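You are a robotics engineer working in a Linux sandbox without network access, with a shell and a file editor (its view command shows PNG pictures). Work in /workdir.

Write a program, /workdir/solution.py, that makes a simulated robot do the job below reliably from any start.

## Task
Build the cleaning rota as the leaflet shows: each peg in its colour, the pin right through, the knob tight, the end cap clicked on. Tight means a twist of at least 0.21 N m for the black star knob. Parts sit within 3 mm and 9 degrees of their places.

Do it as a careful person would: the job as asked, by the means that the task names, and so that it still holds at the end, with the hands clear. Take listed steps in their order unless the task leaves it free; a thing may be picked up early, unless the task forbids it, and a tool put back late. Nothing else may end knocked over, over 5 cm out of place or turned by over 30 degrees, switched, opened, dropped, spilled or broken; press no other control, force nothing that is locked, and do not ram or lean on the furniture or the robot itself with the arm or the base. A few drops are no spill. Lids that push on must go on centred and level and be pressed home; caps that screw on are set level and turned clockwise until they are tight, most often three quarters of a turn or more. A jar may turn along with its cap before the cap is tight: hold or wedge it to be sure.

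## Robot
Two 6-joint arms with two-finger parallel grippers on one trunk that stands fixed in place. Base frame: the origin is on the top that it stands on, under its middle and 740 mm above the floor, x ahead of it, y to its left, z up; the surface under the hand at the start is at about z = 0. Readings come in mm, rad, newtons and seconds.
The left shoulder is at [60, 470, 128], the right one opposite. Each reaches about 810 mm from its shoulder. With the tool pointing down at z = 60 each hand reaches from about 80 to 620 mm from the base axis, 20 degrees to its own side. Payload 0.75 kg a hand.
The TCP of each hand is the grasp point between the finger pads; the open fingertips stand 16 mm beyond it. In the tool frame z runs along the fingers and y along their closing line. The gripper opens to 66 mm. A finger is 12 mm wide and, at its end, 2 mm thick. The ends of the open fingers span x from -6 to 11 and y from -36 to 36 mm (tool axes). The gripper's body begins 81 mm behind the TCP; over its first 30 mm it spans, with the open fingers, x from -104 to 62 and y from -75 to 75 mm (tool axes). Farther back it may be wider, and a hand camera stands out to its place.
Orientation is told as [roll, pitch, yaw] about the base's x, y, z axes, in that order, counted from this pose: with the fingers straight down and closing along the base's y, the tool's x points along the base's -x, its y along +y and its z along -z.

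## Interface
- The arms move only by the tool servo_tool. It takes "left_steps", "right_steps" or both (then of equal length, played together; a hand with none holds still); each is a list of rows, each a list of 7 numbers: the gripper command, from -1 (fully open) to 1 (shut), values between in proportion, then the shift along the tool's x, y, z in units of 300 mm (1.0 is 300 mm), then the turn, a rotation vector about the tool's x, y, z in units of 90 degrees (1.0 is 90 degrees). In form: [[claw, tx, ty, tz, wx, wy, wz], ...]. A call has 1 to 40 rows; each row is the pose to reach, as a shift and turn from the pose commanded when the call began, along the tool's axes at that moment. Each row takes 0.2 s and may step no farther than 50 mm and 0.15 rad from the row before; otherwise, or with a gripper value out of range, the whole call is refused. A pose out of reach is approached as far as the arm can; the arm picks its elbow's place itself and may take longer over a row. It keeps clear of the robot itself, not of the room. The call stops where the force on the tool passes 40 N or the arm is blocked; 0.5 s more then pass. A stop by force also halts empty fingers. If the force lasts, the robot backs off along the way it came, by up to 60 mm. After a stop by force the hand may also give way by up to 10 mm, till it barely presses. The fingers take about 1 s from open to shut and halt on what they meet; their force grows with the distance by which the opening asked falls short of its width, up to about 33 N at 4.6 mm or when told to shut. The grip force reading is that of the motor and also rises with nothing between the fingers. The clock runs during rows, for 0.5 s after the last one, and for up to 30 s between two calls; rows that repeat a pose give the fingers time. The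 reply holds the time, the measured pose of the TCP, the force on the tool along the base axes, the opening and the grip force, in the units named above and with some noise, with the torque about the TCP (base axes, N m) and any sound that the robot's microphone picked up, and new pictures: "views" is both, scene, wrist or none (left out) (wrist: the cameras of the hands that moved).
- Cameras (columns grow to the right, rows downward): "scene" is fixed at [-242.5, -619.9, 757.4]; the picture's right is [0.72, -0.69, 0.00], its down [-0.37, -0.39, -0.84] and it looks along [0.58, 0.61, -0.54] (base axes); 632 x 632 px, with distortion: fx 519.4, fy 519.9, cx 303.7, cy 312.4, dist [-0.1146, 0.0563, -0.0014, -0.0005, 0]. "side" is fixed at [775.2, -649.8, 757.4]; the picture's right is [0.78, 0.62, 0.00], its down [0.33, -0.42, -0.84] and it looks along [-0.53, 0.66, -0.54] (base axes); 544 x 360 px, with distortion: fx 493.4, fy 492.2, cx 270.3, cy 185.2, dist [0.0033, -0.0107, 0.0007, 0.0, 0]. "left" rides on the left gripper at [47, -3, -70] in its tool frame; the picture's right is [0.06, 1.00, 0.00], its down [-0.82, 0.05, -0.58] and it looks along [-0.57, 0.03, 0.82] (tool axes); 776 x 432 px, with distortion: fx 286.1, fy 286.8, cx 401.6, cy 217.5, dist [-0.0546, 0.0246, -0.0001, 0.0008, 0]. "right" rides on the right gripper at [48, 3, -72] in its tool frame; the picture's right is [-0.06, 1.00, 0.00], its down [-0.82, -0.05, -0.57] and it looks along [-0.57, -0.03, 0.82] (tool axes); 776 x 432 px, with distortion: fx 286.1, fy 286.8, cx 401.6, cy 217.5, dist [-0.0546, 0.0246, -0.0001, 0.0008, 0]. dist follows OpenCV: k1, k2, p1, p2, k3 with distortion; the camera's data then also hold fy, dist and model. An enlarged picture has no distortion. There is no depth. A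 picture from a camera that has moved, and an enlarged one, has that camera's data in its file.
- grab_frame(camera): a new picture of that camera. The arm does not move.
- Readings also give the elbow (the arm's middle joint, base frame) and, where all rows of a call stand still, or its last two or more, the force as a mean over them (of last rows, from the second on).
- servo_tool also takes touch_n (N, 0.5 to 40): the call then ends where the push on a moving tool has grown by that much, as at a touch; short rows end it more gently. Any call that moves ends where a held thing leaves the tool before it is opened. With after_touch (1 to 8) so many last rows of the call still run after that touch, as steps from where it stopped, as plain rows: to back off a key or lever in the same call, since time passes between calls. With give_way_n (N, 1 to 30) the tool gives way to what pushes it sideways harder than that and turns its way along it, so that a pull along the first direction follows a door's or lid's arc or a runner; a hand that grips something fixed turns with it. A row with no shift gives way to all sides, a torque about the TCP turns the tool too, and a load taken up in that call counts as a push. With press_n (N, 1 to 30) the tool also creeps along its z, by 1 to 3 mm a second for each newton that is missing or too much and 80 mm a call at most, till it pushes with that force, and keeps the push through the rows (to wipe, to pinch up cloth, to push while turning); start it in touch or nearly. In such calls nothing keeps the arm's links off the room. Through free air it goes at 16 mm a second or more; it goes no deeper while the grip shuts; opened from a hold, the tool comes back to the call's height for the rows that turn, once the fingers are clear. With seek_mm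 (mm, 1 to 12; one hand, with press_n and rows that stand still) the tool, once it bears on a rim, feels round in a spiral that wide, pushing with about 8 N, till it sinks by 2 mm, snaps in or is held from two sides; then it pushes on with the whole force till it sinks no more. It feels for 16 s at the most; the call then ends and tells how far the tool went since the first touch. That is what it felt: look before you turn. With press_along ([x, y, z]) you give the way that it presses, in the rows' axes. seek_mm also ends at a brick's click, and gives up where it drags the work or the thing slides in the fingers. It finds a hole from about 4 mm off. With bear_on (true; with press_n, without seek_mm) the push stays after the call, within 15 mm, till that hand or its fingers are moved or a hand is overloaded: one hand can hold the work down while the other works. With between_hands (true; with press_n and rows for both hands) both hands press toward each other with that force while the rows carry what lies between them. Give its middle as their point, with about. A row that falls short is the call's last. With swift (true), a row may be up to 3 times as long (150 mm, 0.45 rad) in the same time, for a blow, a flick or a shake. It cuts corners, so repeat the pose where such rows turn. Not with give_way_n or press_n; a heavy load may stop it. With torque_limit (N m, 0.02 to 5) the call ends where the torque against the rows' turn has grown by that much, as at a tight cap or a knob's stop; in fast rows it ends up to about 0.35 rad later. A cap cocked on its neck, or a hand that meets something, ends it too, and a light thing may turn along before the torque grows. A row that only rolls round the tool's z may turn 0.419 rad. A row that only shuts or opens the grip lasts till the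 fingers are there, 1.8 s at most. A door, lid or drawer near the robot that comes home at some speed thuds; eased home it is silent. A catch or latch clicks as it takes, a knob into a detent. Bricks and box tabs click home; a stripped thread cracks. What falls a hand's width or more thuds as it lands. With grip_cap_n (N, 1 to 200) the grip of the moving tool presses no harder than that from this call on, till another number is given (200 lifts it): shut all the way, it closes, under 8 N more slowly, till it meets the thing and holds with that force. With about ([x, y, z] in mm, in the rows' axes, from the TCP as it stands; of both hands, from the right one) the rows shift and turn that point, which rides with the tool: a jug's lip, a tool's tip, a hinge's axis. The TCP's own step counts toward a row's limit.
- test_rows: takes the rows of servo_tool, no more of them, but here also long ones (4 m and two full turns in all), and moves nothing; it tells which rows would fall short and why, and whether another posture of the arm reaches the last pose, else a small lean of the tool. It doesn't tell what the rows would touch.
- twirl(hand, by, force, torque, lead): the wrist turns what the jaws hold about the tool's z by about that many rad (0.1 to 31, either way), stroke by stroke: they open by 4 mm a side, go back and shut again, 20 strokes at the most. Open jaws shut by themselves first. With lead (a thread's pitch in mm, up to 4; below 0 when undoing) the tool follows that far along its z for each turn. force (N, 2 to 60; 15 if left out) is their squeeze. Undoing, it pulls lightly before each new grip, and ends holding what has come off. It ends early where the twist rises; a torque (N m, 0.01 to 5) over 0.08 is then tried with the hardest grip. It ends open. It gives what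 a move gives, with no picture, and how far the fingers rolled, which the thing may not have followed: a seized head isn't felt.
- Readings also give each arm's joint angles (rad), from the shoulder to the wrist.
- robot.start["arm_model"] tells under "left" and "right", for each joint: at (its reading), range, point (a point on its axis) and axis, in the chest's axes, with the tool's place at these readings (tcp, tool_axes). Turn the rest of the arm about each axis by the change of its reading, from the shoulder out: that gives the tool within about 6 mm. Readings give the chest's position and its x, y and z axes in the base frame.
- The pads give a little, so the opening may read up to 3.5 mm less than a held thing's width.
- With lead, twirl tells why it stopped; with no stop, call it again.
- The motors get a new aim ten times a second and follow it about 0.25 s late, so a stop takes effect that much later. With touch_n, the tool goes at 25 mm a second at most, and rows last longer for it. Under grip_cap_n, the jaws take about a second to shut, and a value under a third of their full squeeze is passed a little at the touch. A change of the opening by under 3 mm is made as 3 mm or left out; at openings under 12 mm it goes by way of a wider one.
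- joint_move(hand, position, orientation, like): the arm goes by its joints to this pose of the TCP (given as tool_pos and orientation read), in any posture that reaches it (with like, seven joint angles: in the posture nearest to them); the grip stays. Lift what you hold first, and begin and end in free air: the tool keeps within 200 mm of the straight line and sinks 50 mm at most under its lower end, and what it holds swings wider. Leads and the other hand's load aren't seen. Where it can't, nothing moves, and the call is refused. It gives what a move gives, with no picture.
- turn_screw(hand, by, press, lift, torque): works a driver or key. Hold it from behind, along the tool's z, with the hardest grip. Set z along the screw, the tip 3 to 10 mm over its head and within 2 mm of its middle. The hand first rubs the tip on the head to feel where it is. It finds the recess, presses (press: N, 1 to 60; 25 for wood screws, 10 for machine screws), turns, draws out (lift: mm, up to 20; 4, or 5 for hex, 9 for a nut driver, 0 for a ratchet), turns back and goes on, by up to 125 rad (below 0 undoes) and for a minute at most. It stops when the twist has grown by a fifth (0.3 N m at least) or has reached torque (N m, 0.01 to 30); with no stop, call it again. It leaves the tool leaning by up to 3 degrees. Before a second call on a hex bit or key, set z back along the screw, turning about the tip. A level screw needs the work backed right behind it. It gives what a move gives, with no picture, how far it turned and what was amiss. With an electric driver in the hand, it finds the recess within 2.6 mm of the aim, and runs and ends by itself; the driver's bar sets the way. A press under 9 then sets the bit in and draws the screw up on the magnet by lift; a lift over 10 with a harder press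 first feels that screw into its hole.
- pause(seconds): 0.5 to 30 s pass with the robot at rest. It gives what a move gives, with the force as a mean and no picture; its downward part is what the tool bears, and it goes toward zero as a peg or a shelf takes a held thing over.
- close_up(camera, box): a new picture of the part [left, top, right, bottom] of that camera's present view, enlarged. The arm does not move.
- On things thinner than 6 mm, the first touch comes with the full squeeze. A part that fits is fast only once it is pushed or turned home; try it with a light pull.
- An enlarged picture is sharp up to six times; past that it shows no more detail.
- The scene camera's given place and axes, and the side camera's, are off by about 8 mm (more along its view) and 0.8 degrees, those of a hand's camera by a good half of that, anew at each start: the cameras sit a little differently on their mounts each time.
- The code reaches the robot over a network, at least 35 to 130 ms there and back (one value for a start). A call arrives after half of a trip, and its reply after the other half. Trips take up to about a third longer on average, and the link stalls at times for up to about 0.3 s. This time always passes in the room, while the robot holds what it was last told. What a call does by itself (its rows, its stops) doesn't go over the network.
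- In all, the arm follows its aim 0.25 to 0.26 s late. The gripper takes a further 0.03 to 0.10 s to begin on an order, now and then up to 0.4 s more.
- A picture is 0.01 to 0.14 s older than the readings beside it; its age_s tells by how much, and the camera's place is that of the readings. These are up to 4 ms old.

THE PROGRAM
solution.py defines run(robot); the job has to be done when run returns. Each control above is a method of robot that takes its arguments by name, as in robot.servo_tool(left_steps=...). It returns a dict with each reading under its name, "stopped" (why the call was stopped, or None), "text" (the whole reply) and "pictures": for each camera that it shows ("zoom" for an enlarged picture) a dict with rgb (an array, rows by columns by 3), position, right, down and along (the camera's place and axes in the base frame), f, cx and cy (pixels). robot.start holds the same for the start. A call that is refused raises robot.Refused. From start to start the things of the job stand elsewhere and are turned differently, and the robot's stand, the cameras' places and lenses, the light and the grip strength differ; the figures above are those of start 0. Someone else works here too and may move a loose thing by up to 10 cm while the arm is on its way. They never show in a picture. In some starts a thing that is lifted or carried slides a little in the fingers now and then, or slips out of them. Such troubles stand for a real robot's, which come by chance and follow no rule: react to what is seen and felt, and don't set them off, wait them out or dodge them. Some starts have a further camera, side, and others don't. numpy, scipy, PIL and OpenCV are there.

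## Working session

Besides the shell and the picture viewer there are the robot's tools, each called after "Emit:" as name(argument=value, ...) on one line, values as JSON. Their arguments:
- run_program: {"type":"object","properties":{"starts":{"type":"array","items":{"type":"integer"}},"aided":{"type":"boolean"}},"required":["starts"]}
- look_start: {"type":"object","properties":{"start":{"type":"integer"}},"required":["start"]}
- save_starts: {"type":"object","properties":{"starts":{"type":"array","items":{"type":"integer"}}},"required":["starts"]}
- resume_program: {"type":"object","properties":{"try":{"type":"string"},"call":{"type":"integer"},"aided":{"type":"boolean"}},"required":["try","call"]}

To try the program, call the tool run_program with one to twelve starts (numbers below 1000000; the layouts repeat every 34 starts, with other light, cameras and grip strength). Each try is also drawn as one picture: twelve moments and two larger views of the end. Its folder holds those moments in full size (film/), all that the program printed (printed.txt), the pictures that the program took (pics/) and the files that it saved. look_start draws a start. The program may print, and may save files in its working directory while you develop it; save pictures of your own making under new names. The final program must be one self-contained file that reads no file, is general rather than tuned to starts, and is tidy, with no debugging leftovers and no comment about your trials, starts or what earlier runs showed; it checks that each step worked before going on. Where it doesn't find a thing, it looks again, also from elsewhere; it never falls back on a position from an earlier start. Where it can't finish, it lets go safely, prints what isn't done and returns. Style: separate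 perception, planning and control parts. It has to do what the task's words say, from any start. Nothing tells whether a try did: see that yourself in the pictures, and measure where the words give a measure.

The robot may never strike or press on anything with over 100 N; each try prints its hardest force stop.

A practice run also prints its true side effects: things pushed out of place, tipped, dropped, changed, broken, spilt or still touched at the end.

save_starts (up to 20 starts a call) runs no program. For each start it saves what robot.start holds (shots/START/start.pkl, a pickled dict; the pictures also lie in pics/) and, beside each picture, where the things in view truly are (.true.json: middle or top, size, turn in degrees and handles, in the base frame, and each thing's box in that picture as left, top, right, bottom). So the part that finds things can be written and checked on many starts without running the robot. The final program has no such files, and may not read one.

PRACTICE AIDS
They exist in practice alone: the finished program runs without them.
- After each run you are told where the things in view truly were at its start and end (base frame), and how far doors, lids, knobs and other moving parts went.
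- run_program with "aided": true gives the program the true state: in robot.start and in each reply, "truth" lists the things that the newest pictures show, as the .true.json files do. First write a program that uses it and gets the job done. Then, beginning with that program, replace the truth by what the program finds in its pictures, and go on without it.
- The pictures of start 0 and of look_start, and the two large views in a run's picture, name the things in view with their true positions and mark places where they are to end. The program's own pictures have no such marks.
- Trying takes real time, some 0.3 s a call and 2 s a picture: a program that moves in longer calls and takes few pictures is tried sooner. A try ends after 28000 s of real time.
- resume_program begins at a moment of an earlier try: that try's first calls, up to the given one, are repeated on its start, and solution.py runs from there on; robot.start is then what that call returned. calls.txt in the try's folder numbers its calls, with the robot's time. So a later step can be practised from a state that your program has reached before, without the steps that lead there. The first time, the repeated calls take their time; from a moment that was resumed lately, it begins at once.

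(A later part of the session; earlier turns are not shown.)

```bash
cd /workdir; cat src/60_plan.py src/70_arm.py
```

```text
# ======================================================================================
# Planning
# ======================================================================================

@functools.cache
def gripper_balls():
    """Balls that cover the shut gripper: x, y, z, radius, and the side that they open to."""
    balls = [(-55, 0, -112, 24, 0), (-84, 0, -108, 26, 0), (47, 0, -76, 19, 0), (33, 0, -92, 18, 0)]
    balls += [(x, y, -88, 17, 0) for x in (-21, -4, 12) for y in np.linspace(-66, 66, 9)]
    for piece, spacing in zip(finger_pieces(0), [3, 6, 9, 10, 10, 10] * 2):
        balls += [(*point, (spacing - 3) / 3, np.sign(point[1])) for point in Solid(piece).skin(spacing)]
    return np.array(balls)


class Body:
    """An arm with its fingers at some opening, and what it holds, among obstacles."""

    def __init__(self, hand, opening, obstacles, load=None):
        self.hand, self.obstacles, balls = hand, obstacles, gripper_balls()
        self.centres = balls[:, :3] + np.outer(balls[:, 4], [0, opening / 2, 0])
        self.radii = balls[:, 3]
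        if load is not None:
            skin = apply(load.place, load.shape.skin)
            self.centres, self.radii = np.vstack([self.centres, skin]), np.r_[self.radii, np.zeros(len(skin))]

    def reaches(self, angles):
        chain = self.hand.chain
        return (((angles > chain.low + 0.08) & (angles < chain.high - 0.08)).all(-1)
                & (abs(angles[..., 3]) < 2.0) & (angles[..., 4] > 0.3) & (chain.stretch(angles) < 0.99))

    def gap(self, angles, limit=20.0):
        """For each set of joint angles, the least gap to any obstacle, and the least to the table."""
        chain = self.hand.chain
        elbow, wrist, _, _ = chain.skeleton(angles + self.hand.offset)
        tool = self.hand.tool(angles)
        links = [np.linspace(*ends, 6, axis=1) for ends in (((chain.shoulder + elbow) / 2, elbow), (elbow, wrist),
                                                            (wrist, tool[:, :3, 3] - 135 * tool[:, :3, 2]))]
        centres = np.hstack([self.centres @ tool[:, :3, :3].transpose(0, 2, 1) + tool[:, None, :3, 3], *links])
        radii = np.r_[self.radii, np.full(18, 40)]
        gaps = [(clearance(self.obstacles, centres[:, some], limit + radii[some].max()) - radii[some]).min(1)
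                for some in (radii < 5, radii >= 5)]
        return np.minimum(*gaps), (centres[..., 2] - radii).min(1)

    def strain(self, angles):
        """How awkward each posture is."""
        return (0.1 * (angles[..., 3] / 1.2) ** 2 + 0.1 * (angles[..., 5] / 2.2) ** 4 + 0.03 / angles[..., 4] ** 2
                + 0.3 * ((self.hand.chain.stretch(angles) - 0.9).clip(0) / 0.07) ** 2)

    def rate(self, tools, rise, floor=0.0, delicate=False):
        """The cost of working at each pose and coming to it from above; infinite where that fails.
        Delicate work needs an upright hand and a well bent arm, since these move most exactly."""
        costs, angles = np.full(tools.shape[:-2], np.inf), self.hand.solve(tools)
        raised = self.hand.solve(shifted(tools, rise * UP))
        lean = angle_of(-tools[..., 2, 2])
        slant = angle_of(tools[..., 2, :3] @ unit(self.hand.mount[:3, 3] - PAD))
        able = self.reaches(angles) & self.reaches(raised) & (abs(raised - angles) < 1).all(-1) & (lean < 1.1)
        lowest = (tools[able][:, 2, :3] @ self.centres.T + tools[able][:, 2, 3:] - self.radii).min(1)
        able[able] = lowest > floor + 0.2
        if able.any():
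            gap = self.gap(angles[able], 12.0)[0]
            costs[able] = (self.strain(angles[able]) + 0.5 * lean[able] ** 2 + 2 * (slant[able] - 0.7).clip(0) ** 2
                           + np.where(gap > 0.3, 3 / (1 + gap.clip(0)) ** 1.5, np.inf))
            stretch = self.hand.chain.stretch(angles[able])
            costs[able] += 2 * delicate * (lean[able] ** 2 + ((stretch - 0.79).clip(0) / 0.06) ** 2)
        return costs

    def ladder(self, angles):
        """Postures that lead from this one upward, and then inward to a tucked one."""
        chain, rungs = self.hand.chain, [angles]
        tool = chain.forward(angles)
        inward = unit((chain.shoulder - tool[:3, 3]) * [1, 1, 0]) * (chain.stretch(angles) > 0.6)
        for rise, retreat in ((25, 0), (60, 0), (100, 25), (160, 70)):
            rung = chain.solve(shifted(tool, rise * UP + retreat * inward))
            if self.reaches(rung) and abs(rung - rungs[-1]).max() < 1:
                rungs.append(rung)
        return rungs + [np.r_[angles[0], -0.25, 1.8, 0, 1.6, angles[5]]]

    def route(self, start, goal):
        """The cheapest joint waypoints from one posture to another, or None if all are blocked."""
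        def cost(a, b, pace):
            far = length(np.subtract(*self.hand.chain.forward([a, b])[:, :3, 3])) + 60 * length(b - a)
            gap = np.minimum(*self.gap(np.linspace(a, b, int(far / pace) + 3)[1:], 30.0))
            return far * (1 + 0.03 * ((30 - gap).clip(0) ** 2).mean()) + 1e6 * (gap.min() < pace - 16)

        if not np.isfinite(goal).all():
            return None
        ups, downs = self.ladder(start), self.ladder(goal)
        climbs = [np.cumsum([0] + [cost(a, b, 14) for a, b in zip(rungs, rungs[1:])]) for rungs in (ups, downs)]
        best, route = 1e6, None
        for i, j in sorted(np.ndindex(len(ups), len(downs)), key=sum):
            total = climbs[0][i] + climbs[1][j]
            if total < best and (total := total + cost(ups[i], downs[j], 20)) < best:
                best, route = total, ups[1:i + 1] + downs[j::-1]
        return route


PITCHES = [0, 180, *np.outer([15, 28, 37, 45, 53, 70, 87, 105, 120, 130, 137, 143, 162], [1, -1]).flat]
FINGER_ROOM = 9.0


@dataclasses.dataclass
class Transfer:
    """One arm takes a part with a grip and brings it to a rest, or else to its place on the board."""
    hand: HandModel
    grip: np.ndarray
    opening: float
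    rest: np.ndarray
    cost: float


def grips_of(part, step, backs):
    """Poses of the tool in the part's frame, and by how much each is drawn back from the full depth.
    Those in a column differ only by the part's symmetry."""
    pitch, back = np.array([(np.radians(angle), back) for angle in PITCHES for back in backs
                            if abs(angle) <= part.pitch]).T
    spots = part.hold + np.outer(5 * (abs(np.cos(pitch)) + abs(np.sin(pitch))), UP)
    upright = rot(2, np.radians(part.yaws or np.arange(0, 360, step)))[:, None] @ TOOL_DOWN
    turns = upright @ rot(1, pitch)
    grips = pose(spots + part.lead * upright[..., 0] - turns @ PAD - back[:, None] * turns[..., 2], turns)
    return (grips.reshape(1, -1, 4, 4), np.tile(back, len(grips))) if part.yaws else (grips, back)


def levelled(part, place):
    """The same place of a round part, spun so that its x axis is level."""
    if part.yaws or abs(place[2, 2]) > 0.98:
        return place
    across = unit(np.cross(UP, place[:3, 2]))
    return pose(place[:3, 3], np.c_[across, np.cross(place[:3, 2], across), place[:3, 2]])


def free_spots(radius, hands, obstacles):
    """Roomy spots on the table: one near each arm, and some that both can reach."""
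    spots = np.mgrid[40:480:15, -200:620:15, 12:13].reshape(3, -1).T.astype(float)
    room = clearance(obstacles, spots, 90.0)
    far = [abs(length((spots - hand.chain.shoulder)[:, :2]) - 380) for hand in hands]
    chosen = []
    for reach in (*far, *[np.max(far, 0)] * 4):
        merit = room - 0.5 * (reach - 120).clip(0) - 1e3 * (room < radius + 5)
        for spot in chosen:
            merit -= 1e3 * (length(spots - spot) < 70)
        if merit.max() > -200:
            chosen.append(spots[merit.argmax()] * [1, 1, 0])
    return chosen


def rests(part, hands, obstacles):
    """Free places on the table where a part can be put down to be taken anew."""
    postures = [posture for tilt, posture in zip(part.tilts, part.postures)
                if tilt in (0, part.pitch) or 80 < tilt <= part.pitch - 45]
    return [pose(spot, rot(2, yaw)) @ posture
            for spot in free_spots(part.shape.radius, hands, obstacles) for posture in postures
            for yaw in np.radians(np.arange(0, 360, 360 if posture[2, 2] > 0.9 and not part.yaws else 30))]


def rests_as_held(load, hands, obstacles):
    """Places on the table where a load can be let go from a hand that points straight down."""
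    posture = pose(rotation=TOOL_DOWN) @ load.place
    lowest = min(apply(posture, load.shape.corners)[:, 2].min(), -FINGER_END[2] - 1)
    return [pose(spot - lowest * UP) @ posture for spot in free_spots(load.shape.radius, hands, obstacles)]


def cheapest_transfer(part, goal, hands, obstacles, room, step, backs):
    """The first move of the cheapest way to bring a part to its goal, by way of three rests at most."""
    grips, back = grips_of(part, step, backs)
    bodies = [Body(hand, part.width + room, obstacles) for hand in hands]

    def rate(place, rise=45, every=round(15 / step), **options):
        tools = levelled(part, place) @ grips[::every]
        return np.array([body.rate(tools, rise, **options) for body in bodies]) + 0.2 * back

    taking = rate(part.place, floor=min(apply(part.place, part.shape.corners)[:, 2].min(), 1.5), every=1)
    taking += 0.2 * part.setbacks * np.random.default_rng(part.setbacks).random(taking.shape)
    fitting = rate(shifted(goal, part.drop * UP), part.entry - part.drop + 25, delicate=part.is_peg).min(1)
    if part.is_peg or part.shape is PIN:
        # Seen from straight behind, the head hides how the stem points.
        slant = angle_of(grips[0, :, 2, :3] @ unit(hands[0].mount[:3, 3] - PAD))
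        fitting += 0.5 * np.exp(-(slant / 0.22) ** 2)
    ways = [(fitting, None)]
    if (taking.min(1) + fitting).min() > 1.3:
        places = rests(part, hands, obstacles)
        resting = np.array([rate(place).min(1) for place in places]).reshape(-1, *fitting.shape)
        onward, hops = 1 + (resting + fitting).min((1, 2)), 1 + (resting[:, None] + resting).min((2, 3))
        for _ in range(2):
            onward = np.minimum(onward, (hops + onward).min(1, initial=np.inf))
        ways += [(cost + rest, place) for cost, rest, place in zip(resting, onward, places)]
    costs = np.array([taking + cost[:, None] for cost, _ in ways])
    way, hand, *grip = np.unravel_index(costs.argmin(), costs.shape)
    return Transfer(hands[hand], inverse(part.place) @ levelled(part, part.place) @ grips[tuple(grip)],
                    part.width + room, ways[way][1], costs.min())


def plan_transfer(part, goal, hands, obstacles):
    """Tries roomy, deep grips first, and tight or shallow ones only for a part that is hard to get at."""
    transfer = cheapest_transfer(part, goal, hands, obstacles, FINGER_ROOM, 15, [0])
    if transfer.cost > 5:
        cramped = cheapest_transfer(part, goal, hands, obstacles, 6.0, 7.5, [0, 1.5, 3])
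        transfer = cramped if cramped.cost + 0.5 < transfer.cost else transfer
    return transfer if np.isfinite(transfer.cost) else None


def handiest(part, held, places, hand, obstacles, drop, rise):
    """Of some places for a held part, and their equals by its symmetry, the one that suits the arm best."""
    spins = pose(rotation=rot(2, np.radians(np.arange(0, 360, 360 if part.yaws else 7.5))))
    places = (np.reshape(places, (-1, 1, 4, 4)) @ spins).reshape(-1, 4, 4)
    body = Body(hand, part.width + FINGER_ROOM, obstacles)
    costs = body.rate(shifted(places, (drop + 2) * UP) @ inverse(held), rise - drop, delicate=part.is_peg and drop > 0)
    return places[costs.argmin()] if np.isfinite(costs).any() else None


def above(hand, spot, roll):
    """The posture with the tool pointing straight down at a spot, and its last joint at an angle."""
    return np.r_[hand.solve(pose(spot, TOOL_DOWN))[:5], roll]


# Postures from which the hands' cameras cover the table with much overlap: bearing from the shoulder,
# distance, lean outward, lean sideways and roll of the tool (degrees and mm).
STATIONS = {
    "left": [(30, 250, 0, 0, 70), (45, 200, -15, 0, 0), (25, 360, 5, 0, 0), (15, 380, 15, 15, -70),
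             (0, 300, -10, -15, 0), (-15, 390, 15, 0, 0), (-20, 240, 0, 0, -80), (-50, 200, -20, 0, 0),
             (-40, 400, 0, -15, 80), (-45, 500, 25, 0, 0), (-55, 340, -10, 15, 0), (-60, 470, 15, 0, 0),
             (-65, 430, 0, 0, -70), (-85, 300, -15, 0, 0), (-80, 420, 0, 0, 70)],
    "right": [(20, 380, 15, 0, 0), (30, 260, 0, 0, 70), (45, 220, -15, 0, 0), (42, 480, 25, 0, 0),
              (45, 400, 0, 15, -70), (55, 360, -10, -15, 0), (65, 430, 0, 0, 70), (80, 300, -15, 0, 0),
              (81, 400, 0, 0, -70)]}
PARKED = np.array([0, -0.3, 1.75, 0, 1.7, 0])
ROLL_REACH = 3.5 * LOBE
GIVE_UP = 5
ROUNDS = 16
ROUNDS = 5  # DEV


def station(chain, bearing, distance, *turns):
    bearing, lean, sideways, roll = np.radians([bearing, *turns])
    return chain.solve(pose(chain.shoulder * [1, 1, 0] + rot(2, bearing) @ [distance, 0, 255],
                            rot(2, bearing) @ rot(1, -lean) @ rot(0, sideways) @ rot(2, roll) @ TOOL_DOWN))


# ======================================================================================
# Control: one arm
# ======================================================================================

def reachable(angles):
    if not np.isfinite(angles).all():
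        raise Setback("the pose is out of reach")
    return np.asarray(angles)


class Arm:
    """Drives one arm. Each joint sags under its load and trails its aim by a band of friction; the arm
    keeps track of where in that band each joint stands (slack) and aims past the goal accordingly."""

    WIDE = 66.0

    def __init__(self, robot, side):
        self.robot, self.side, self.sounds = robot, side, ""
        self.chain = Chain(robot.start["arm_model"][side], robot.start["chest position"])
        self.note(robot.start)
        picture = robot.start["pictures"][side]
        axes = Rotation.from_matrix(np.c_[picture["right"], picture["down"], picture["along"]])
        camera = pose(picture["position"], axes.as_matrix())
        self.hand = HandModel(self.chain, inverse(self.chain.forward(self.angles)) @ camera)
        self.aim, self.slack, self.asked_opening = self.aim_for(self.angles), np.zeros(6), self.WIDE
        self.lack, self.glides = np.zeros(6), 0

    def note(self, reply):
        self.reply = reply  # DEV
        self.opening, self.push = reply[self.side + "_width"], reply[self.side + "_ft_force"][2]
        self.sounds += str(reply.get("heard") or "")
        self.angles = self.chain.read(*(reply[f"{self.side}_{key}"]
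                                        for key in ("joint angles", "tool_pos", "orientation")))

    @property
    def tool(self):
        return self.hand.tool(self.angles)

    def band(self, angles):
        by_load = np.array([0, 1.4, 1.3, 0, 1.15, 0]) * abs(self.chain.load(angles))
        return 1e-3 * (np.array([2.2, 2, 1.85, 2.5, 2.9, 2.3]) + by_load)

    def aim_for(self, angles, slack=0.0):
        """What to aim at so that the joints come to rest at these angles."""
        return angles - 1e-3 * np.array([0, 2.4, 1.8, 3, 6, 0]) * self.chain.load(angles) + slack * self.band(angles)

    def rows(self, aims):
        steps = inverse(self.chain.forward(self.aim)) @ self.chain.forward(np.array(aims))
        claw = np.full(len(aims), 1 - 2 * min(self.asked_opening / self.WIDE, 1))
        return np.c_[claw, steps[:, :3, 3] / 300, vector_of(steps[:, :3, :3]) / (np.pi / 2)].round(7).tolist()

    def send(self, control, aims, **arguments):
        """Gives the robot an order that leads through these aims. Returns whether a torque limit ended it."""
        try:
            reply = control(**arguments)
        except self.robot.Refused as refusal:
            raise Setback(refusal) from refusal
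        self.note(reply)
        if stop := reply["stopped"] or "the arm fell short" * ("out of reach" in reply["text"]):
            TRACE("STOP", stop)  # DEV
            self.aim, self.slack = self.aim_for(self.angles), np.zeros(6)
            if "torque_limit" in arguments and "torque" in stop:
                return True
            raise Setback(stop)
        for aim in aims:
            self.aim, self.slack = aim, np.clip(self.slack + (aim - self.aim) / self.band(aim), -1, 1)
        return False

    def play(self, aims, **options):
        """Sends the arm through these joint aims, one to a row. Returns whether a torque limit ended it."""
        batches = np.split(reachable(aims), range(20, len(aims), 20))
        return any(self.send(self.robot.servo_tool, batch, **{self.side + "_steps": self.rows(batch)}, **options)
                   for batch in batches)

    def glide(self, tool, point):
        """One short step down, made by the joints, which ends more exactly than a row. An order that
        turns the tool scatters more, so the later steps only bring one point of the tool to its place.
        From step to step, the arm learns what its aims lack."""
        def eased(new, old):
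            return new if turns else shifted(old, apply(new, point) - apply(old, point))

        def outcome():
            pull = self.chain.solve(order) - self.lack - self.aim_for(self.angles)
            return self.angles + pull - np.clip(pull, -band, band)

        turns = self.glides < 3 or length(vector_of(tool[:3, :3] @ self.tool[:3, :3].T)) > 0.02
        goal, ahead = reachable(self.hand.solve(shifted(eased(tool, self.tool), np.outer([0, -20], UP))))
        slack, band = np.clip((ahead - self.angles) / 1.2e-3, -1, 1), self.band(goal)
        order = eased(self.chain.forward(self.aim_for(goal, slack) + self.lack), self.chain.forward(self.aim))
        for _ in range(2):
            order = shifted(order, 0.7 * (apply(tool, point) - apply(self.hand.tool(outcome()), point)))
        aim, expected, like = reachable(self.chain.solve(order)), outcome(), np.zeros(7)
        like[Chain.JOINTS] = aim * self.chain.sign
        self.send(self.robot.joint_move, [aim], hand=self.side, position=order[:3, 3].tolist(), like=like.tolist(),
                  orientation=Rotation.from_matrix(order[:3, :3] @ TOOL_DOWN).as_euler("xyz").tolist())
        self.glides += 1
        self.lack += (expected - self.angles) / min(self.glides, 8)

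    def look(self):
        reply = self.robot.servo_tool(**{self.side + "_steps": self.rows([self.aim])}, views="wrist")
        self.note(reply)
        return View(reply["pictures"][self.side], self.hand, self.angles, self.opening)

    def close_up(self, view, point):
        """An enlarged view of what the latest view shows round a point."""
        half = view.size // 6
        middle = view.project(point).clip(half, view.size - half).astype(int)
        left, top, right, bottom = box = np.r_[middle - half, middle + half].tolist()
        picture = self.robot.close_up(camera=self.side, box=box)["pictures"]["zoom"]
        enlarged = View(picture, self.hand, self.angles, self.opening)
        enlarged.exposure = enlarged.rgb.mean() / view.rgb[top:bottom, left:right].mean()
        return enlarged

    def set_fingers(self, opening):
        self.asked_opening = opening
        self.play([self.aim] * 2)

    def ease(self):
        """Stops pressing on whatever the hand touches."""
        self.play([self.aim_for(self.angles)] * 2)
        self.slack = np.zeros(6)

    def roll(self, angle, sink=0.0, **options):
        """Turns the last joint, while the tool sinks by so much."""
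        change = np.linalg.solve(self.chain.jacobian(self.angles), [0, 0, -sink, 0, 0, 0]) + [0, 0, 0, 0, 0, angle]
        return self.play(self.aim + np.outer(np.linspace(0.05, 1, 20), change), **options)

    def travel(self, route):
        """Follows straight lines between joint waypoints through free air, easing in and out."""
        path = [self.angles]
        for goal in reachable(route):
            tools = self.chain.forward(np.linspace(path[-1], goal, 11))
            steps = inverse(tools[:-1]) @ tools[1:]
            count = 10 * max(length(steps[:, :3, 3]).max() / 34, length(vector_of(steps[:, :3, :3])).max() / 0.105)
            path += list(np.linspace(path[-1], goal, int(count) + 2)[1:])
        path = [(2 * path[0] + path[1]) / 3, *path[1:-1], (path[-2] + 3 * path[-1]) / 4, path[-1], path[-1]]
        last, way, slack, aims = self.angles, np.zeros(6), self.slack, []
        for angles in path:
            moves = abs(angles - last) > 1e-3
            way, last = np.where(moves, np.sign(angles - last), way), np.where(moves, angles, last)
            slack = np.clip(slack + way, -1, 1)
            aims.append(self.aim_for(last, slack))
        self.play(aims)
        self.aim, self.lack, self.glides = self.aim_for(self.angles, self.slack), np.zeros(6), 0

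    def straight(self, shift, point, count):
        """Poses to aim at, none of them turned, that move a point of the tool in equal steps."""
        angles, slack, goals = self.angles, self.slack, [self.chain.forward(self.aim)]
        for _ in range(count):
            band, jacobian = self.band(angles), self.chain.jacobian(angles, point)
            per_mm, order = np.linalg.inv(jacobian)[:, :3], np.zeros(3)
            for _ in range(40):
                pull = slack * band + per_mm @ order
                moved = pull - np.clip(pull, -band, band)
                order += 0.7 * (self.hand.as_read(shift) / count - jacobian[:3] @ moved)
            angles, slack = angles + moved, (pull - moved) / band
            goals.append(shifted(goals[-1], order))
        return goals

    def slide(self, shift, point=PAD, step=12.0):
        """Moves a point of the tool along a straight line."""
        start, *goals = self.straight(shift, point, int(length(shift) / step) + 1)
        # The motors ignore a row of about a millimetre, so a small one goes by a detour.
        order = (goals[-1] - start)[:3, 3]
        detour = [shifted(start, -1.4 * unit(order))] if length(order) < 1.4 else []
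        self.play(self.chain.solve(np.array(detour + goals + goals[-1:])))

    def approach(self, point, target):
        """Slides a point of the tool slowly to a target. A sideways miss as small as the arm's own
        scatter is corrected only in part. Returns what is left to go."""
        miss = target - apply(self.tool, point)
        share = 1 - 0.2 / (0.2 + length(miss[:2]) ** 2)
        self.slide(miss * [share, share, 1], point, 4)
        return target - apply(self.tool, point)
```

```bash
cd /workdir; cat src/80_build.py
```

```text
# ======================================================================================
# Control: the job
# ======================================================================================

class Builder:
    """Works through the leaflet with one arm at a time."""

    def __init__(self, robot):
        self.arms = [Arm(robot, side) for side in STATIONS]
        self.hands = [arm.hand for arm in self.arms]
        self.scene = Scene(make_parts(), [arm.chain.shoulder for arm in self.arms])
        self.arm, self.held, self.load = self.arms[0], None, None
        self.surveys, self.calibrated = 0, False

    # ---- moving about

    def use(self, hand):
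        if hand is not self.arm.hand:
            self.go(PARKED)
            self.arm = self.arms[self.hands.index(hand)]

    def go(self, goal):
        """Takes the arm round the obstacles to a posture, or to a pose of its tool."""
        arm = self.arm
        body = Body(arm.hand, max(arm.opening, arm.asked_opening), self.scene.obstacles(), self.load)
        route = body.route(arm.angles, goal if goal.ndim == 1 else arm.hand.solve(goal))
        if route is None:
            raise Setback("there is no free way")
        arm.travel(route)

    def back_off(self):
        """Lifts the hand out of whatever it is at, and off the post if it is near."""
        arm, board = self.arm, self.scene.board.place
        tip = apply(arm.tool, PAD)
        by_post = board is not None and length((tip - board[:3, 3])[:2]) < 90
        rise = (POST_TOP + 35 if by_post else 55) - tip[2]
        if rise > 0:
            arm.slide(rise * UP)

    # ---- looking

    def tour(self, postures):
        """Views from those of the postures that the arm can get to."""
        views, self.arm.asked_opening = [], Arm.WIDE
        for posture in postures:
            with contextlib.suppress(Setback):
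                self.go(posture)
                views.append(self.arm.look())
        return views

    def survey(self):
        """Looks over the table with both hands, each time from slightly different places."""
        views, swing = [], (0, 3, -3)[self.surveys % 3]
        self.surveys += 1
        for arm in self.arms[::-1]:
            self.use(arm.hand)
            views += self.tour(station(arm.chain, bearing + swing, *rest) for bearing, *rest in STATIONS[arm.side])
            arm.hand.table = table_colour([view for view in views if view.hand is arm.hand])
        TRACE("SURVEY", len(views))  # DEV
        if not self.calibrated:
            calibrate(self.hands, views)
            self.scene.find_board(Votes(views))
            calibrate(self.hands, views, self.scene.board.place)
            self.calibrated = True
        votes = Votes(views)
        self.scene.find_board(votes)
        if any(part.built for part in self.scene.parts):
            self.inspect()
        self.scene.take_stock(votes)
        TRACE("found", *["%s %.2f" % (p.name[:3], p.score if p.place is not None else -1) for p in self.scene.parts if not p.built])  # DEV

    def over_post(self, height, roll):
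        """Chooses the arm nearest to the post, and gives its posture that points down on it."""
        spot = apply(self.scene.board.place, height * UP)
        self.use(min(self.hands, key=lambda hand: length(hand.chain.shoulder - spot)))
        return above(self.arm.hand, spot, roll)

    def inspect(self):
        """Looks at the rota from three sides. Returns the parts that are no longer in their places."""
        views = self.tour([self.over_post(170, roll) for roll in (-2.0, 0, 2.0)])
        if not views or not self.scene.track(self.scene.board, views):
            raise Setback("the board is not where it was")
        return self.scene.review(views)

    def verify(self, part):
        """Makes sure that a part is in its place and no peg is gone: at a glance, or else from three sides."""
        scene, views = self.scene, [self.arm.look()]
        if part.is_peg:
            scene.track(scene.named["disc"], views)
        plain = scene.confirm(part, views) and not any(scene.is_missed(peg, views) for peg in scene.parts if peg.done)
        if not plain and self.inspect():
            raise Setback("it is not in its place, or has jolted others out of theirs")

    def sight(self, thing, view, close_up=None):
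        """Makes sure of the place of the board or of a built part."""
        screens = [Thing(self.load.shape, view.tool @ self.load.place)] if self.load else []
        if not self.scene.track(thing, [view], screens=screens, close_up=close_up):
            raise Setback(f"the {thing.name} is not where it was")

    def check_load(self, view, close_up=None):
        """Measures how the load sits in the fingers. Returns False if it has slid."""
        if not self.grips(self.held):
            raise Setback("it has slipped in the fingers")
        return track_load(self.load, view, close_up)

    # ---- taking and putting down

    def grips(self, part):
        return -4 < self.arm.opening - part.width < 2

    def take(self, part, transfer):
        arm, grip = self.arm, transfer.grip
        arm.asked_opening = transfer.opening
        self.go(shifted(part.place @ grip, 45 * UP))
        least = (0.4 if part.shape is PIN else 0.33) * 0.75 ** part.doubts(part.middle)
        if not self.scene.track(part, [arm.look()], least):
            part.refuted += (part.middle,)
            raise Setback("it is not where it was")
        tool = part.place @ grip
        arm.travel(arm.hand.solve(shifted(tool, np.outer([28, 20], UP))))
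        for height in (12, 5, 0.3):
            miss = arm.approach(PAD, apply(tool, PAD) + height * UP)
        if miss[2] < -0.8:
            arm.approach(PAD, apply(tool, PAD))
        arm.set_fingers(0)
        held = inverse(arm.tool) @ part.place
        TRACE("  shut", arm.opening, apply(held, apply(grip, PAD)) - PAD, miss)  # DEV
        if not self.grips(part):
            arm.set_fingers(transfer.opening)
            raise Setback("the fingers missed it")
        held[1, 3] -= apply(held, apply(grip, PAD))[1]
        self.held, self.load, part.place, part.handled = part, Thing(part.shape, held), None, True
        arm.slide(35 * UP)
        self.check_load(arm.look())

    def carry(self, places, drop, rise):
        """Brings the load above the handiest of some places, and returns that place."""
        place = handiest(self.held, self.load.place, places, self.arm.hand, self.scene.obstacles(), drop, rise)
        if place is None:
            raise Setback("it cannot be set down as it is held")
        self.go(shifted(place, rise * UP) @ inverse(self.load.place))
        return place

    def level(self, place, *heights):
        """Turns the load as it is to be at a place, and comes down through some heights above it."""
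        self.arm.travel(self.arm.hand.solve(shifted(place, np.outer(heights, UP)) @ inverse(self.load.place)))

    def release(self, place, rise=45):
        self.arm.set_fingers(self.arm.opening + FINGER_ROOM + 1.5)
        self.held.place, self.held, self.load = place, None, None
        self.arm.slide(rise * UP, step=20)

    def put_down(self, places):
        part, place = self.held, self.carry(places, 0, 25)
        track_load(self.load, self.arm.look())
        self.level(place, 22, 16)
        for height in (9, 3, -0.3):
            if self.arm.approach(self.load.place[:3, 3], place[:3, 3] + height * UP)[2] < height - 13:
                self.scene.clutter.append(Thing(part.shape, place))
                raise Setback("something lies where it was to be put")
        self.release(place)
        if not self.scene.track(part, [self.arm.look()]):
            raise Setback("it did not stay where it was put")

    def free_hand(self):
        """Gets the hand clear, and puts what it still holds on the table."""
        if not self.held and self.arm.asked_opening < self.arm.opening - 3:
            self.arm.set_fingers(self.arm.opening + FINGER_ROOM + 5)
        self.back_off()
        if self.held and self.arm.opening < 2:
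            self.held = self.load = None
        if self.held:
            part, obstacles = self.held, self.scene.obstacles()
            places = rests(part, self.hands, obstacles)
            if handiest(part, self.load.place, places, self.arm.hand, obstacles, 0, 25) is None:
                places = rests_as_held(self.load, self.hands, obstacles)
            self.put_down(places)

    # ---- fitting

    def line_up(self, closely):
        """Measures the load and what it goes into, from the same view. Returns False if the load has slid."""
        part, view = self.held, self.arm.look()
        close_up = self.arm.close_up(view, apply(view.tool, self.load.middle)) if closely else None
        if not self.check_load(view, close_up):
            return False
        for name in dict.fromkeys(("board", *part.guides)):
            self.sight(self.scene.named[name], view, close_up if name == "disc" else None)
        return True

    def steer(self, height, aside=0.0):
        """Brings the load's foot to its lane at some height. Returns what is left to go."""
        part, lane = self.held, shifted(self.scene.lane(self.held, height), aside)
        if part.is_peg or height > part.entry - 4:
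            self.arm.glide(lane @ inverse(self.load.place), self.load.place[:3, 3])
        else:
            self.arm.approach(self.load.place[:3, 3], lane[:3, 3])
        miss = (lane - self.arm.tool @ self.load.place)[:3, 3]
        TRACE("  down", height, "%.2f %.2f %.2f" % tuple(miss), self.arm.push)  # DEV
        return miss

    def load_height(self):
        """How far the load is above its built place."""
        return (self.arm.tool @ self.load.place - self.scene.goal(self.held, self.held.host))[2, 3]

    def poise(self, part, aside):
        """Brings the load to just above where it begins to engage. Returns whether it is centred there."""
        if not self.line_up(closely=False):
            return False
        for height in (12, 9, 6):
            self.steer(part.entry + height)
        if not self.line_up(closely=part.shape is not DISC):
            return False
        misses = (length(self.steer(part.entry + height, aside)[:2]) for height in (3.5, 1.8, 0.9, 0.3))
        return any(miss < 0.6 for miss in itertools.islice(misses, 1, None))

    def lower(self, part, aside):
        """Lowers the load along its lane. Returns False if it is held up. A peg goes in small
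        steps, so as not to rub on its hole, since a jolt of the loose disc throws the others out."""
        def held_up():
            return self.load_height() > height + 2 or self.arm.push > free + 14

        free, step = self.arm.push, 2 if part.is_peg else 7
        heights = np.linspace(part.entry - 5.5, part.drop, int((part.entry - 5.5 - part.drop) / step) + 2)
        for height in (part.entry - 1, part.entry - 3, *heights):
            self.steer(height, aside)
            if held_up() and not part.is_peg:
                self.arm.slide(-3 * UP)
                TRACE("  more", self.load_height(), self.arm.push)  # DEV
            if held_up():
                return self.load_height() < part.drop + (9 if part.shape is PIN else 1.5 if part.shape is PLATE else 3)
        return True

    def insert(self, part):
        arm, scene = self.arm, self.scene
        spun = self.carry(scene.goal(part), part.drop, part.entry + 16)
        self.load.place = self.load.place @ inverse(spun) @ scene.goal(part)
        for attempt in range(8):
            aside = rot(2, 2.4 * attempt)[0] * (attempt > 2)
            if self.poise(part, aside) and self.lower(part, aside):
                break
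            arm.slide((part.entry + 18 - self.load_height()) * UP)
            self.level(scene.lane(part, part.entry), 24, 16)
        else:
            raise Setback("it does not go in")
        self.release(scene.goal(part, part.host), max(45, part.entry - part.drop + 15))
        part.built = True
        self.verify(part)

    def twist(self, angle, limit):
        """Takes a new grip on the knob and turns it clockwise. Returns whether the twist reached the limit."""
        arm, knob = self.arm, self.scene.named["knob"]
        if lobes := (arm.angles[5] + ROLL_REACH + 0.15) // LOBE:
            arm.roll(-lobes * LOBE)
        self.sight(self.scene.board, arm.look())
        for height in (7.5, 5.5, 3.5):
            target = apply(self.scene.goal(knob), height * UP)
            arm.approach(FINGER_END, target)
        arm.set_fingers(0)
        angle = min(angle, ROLL_REACH - arm.angles[5])
        stopped = arm.opening > 21 and arm.roll(angle, THREAD * angle, torque_limit=limit)
        TRACE("  twist", angle, stopped, arm.angles[5] + ROLL_REACH, "%.2f" % arm.reply[arm.side + "_ft_torque"][2], arm.opening, target - apply(arm.tool, FINGER_END), np.array(arm.reply[arm.side + "_ft_force"]), truth("knob"), truth("board"))  # DEV
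        arm.ease()
        arm.set_fingers(knob.width + 16)
        arm.slide(8 * UP, FINGER_END)
        return stopped

    def tighten(self, knob):
        """Runs the knob down its thread, pulls it up hard, and tests that it then bears more than the twist asked."""
        posture = self.over_post(POST_TOP + 35, -ROLL_REACH)
        self.arm.asked_opening = knob.width + 16
        self.go(posture)
        for _ in range(14):
            if self.twist(2 * ROLL_REACH, 0.12):
                self.twist(0.6, TIGHT + 0.11)
                if self.twist(0.5, TIGHT + 0.02):
                    break
        else:
            raise Setback("it does not get tight")
        self.check_down(knob)

    def press(self, part):
        """Presses a part home with the shut fingertips, till it clicks or bears a hard push."""
        posture = self.over_post(POST_TOP + 45, 0)
        arm = self.arm
        arm.asked_opening = 0
        self.go(posture)
        self.sight(self.scene.board, arm.look())
        for height in (30, 12, 6, 2):
            arm.approach(FINGER_TIP, apply(part.place, part.shape.height * UP) + height * UP)
        for _ in range(24):
            if "snap" in arm.sounds or arm.push > 33:
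                break
            arm.slide(-1.5 * UP, FINGER_TIP)
            TRACE("  press", apply(arm.tool, FINGER_TIP) - apply(self.scene.goal(part), part.shape.height * UP), np.array(arm.reply[arm.side + "_ft_force"]))  # DEV
        else:
            raise Setback("the fingertips did not meet it")
        arm.ease()
        self.check_down(part)

    def check_down(self, part):
        self.arm.slide(40 * UP)
        self.arm.set_fingers(part.width + 16)
        part.place = self.scene.goal(part)
        self.verify(part)
        if self.scene.rise(part, part.place) > 2.5:
            raise Setback("it is not right down")

    # ---- the whole job

    def install(self, part):
        for _ in range(7):
            if part.built:
                break
            if part.place is None:
                raise Setback("it is not to be seen")
            transfer = plan_transfer(part, self.scene.goal(part), self.hands, self.scene.obstacles(part))
            if transfer is None:
                raise Setback("the fingers cannot get at it")
            self.use(transfer.hand)
            TRACE(part.name.upper(), self.arm.side, np.degrees(np.arctan2(transfer.grip[2, 0], -transfer.grip[2, 2])), transfer.cost, "relay" * (transfer.rest is not None), STATE(self))  # DEV
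            self.take(part, transfer)
            self.arm.sounds = ""
            if transfer.rest is None:
                self.insert(part)
            else:
                self.put_down(transfer.rest)
        else:
            raise Setback("no grip on it suits its place")
        if part.shape is KNOB:
            self.tighten(part)
        if part.shape is CAP or part.shape is PIN and self.scene.rise(part, part.place) > 2.5:
            self.press(part)
        part.done = True

    def next_part(self):
        """The first part that is not done. The pegs go in so that the disc stays balanced; a troublesome one waits."""
        todo = [part for part in self.scene.parts if not part.done]
        if todo and todo[0].is_peg:
            weight = LOCK / 2 + sum(part.goal for part in self.scene.parts if part.is_peg and part.done)
            return min((part for part in todo if part.is_peg),
                       key=lambda part: (part.setbacks > 1, length((weight + part.goal)[:2])))
        return todo[0] if todo else None

    def build(self):
        """After every setback, frees the hand and takes stock of the table anew."""
        for _ in range(ROUNDS):
            part = self.scene.board
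            try:
                self.free_hand()
                self.survey()
                while part := self.next_part():
                    self.install(part)
                    upcoming = self.next_part()
                    if (upcoming is None or part.is_peg and not upcoming.is_peg) and self.inspect():
                        raise Setback("not everything has stayed in its place")
                return
            except Setback as setback:
                print(f"{part.name}: {setback}")
                TRACE("SETBACK", part.name, setback)  # DEV
                part.setbacks += 1
                if part.setbacks > GIVE_UP:
                    return

    def finish(self):
        for step in (self.free_hand, lambda: self.go(PARKED)):
            with contextlib.suppress(Setback):
                step()
        undone = [part.name for part in self.scene.parts if not part.done]
        print("Not done: " + ", ".join(undone) if undone else "The rota is built.")


def run(robot):
    builder = Builder(robot)
    RESUME(builder)  # DEV
    builder.build()
    builder.finish()
```

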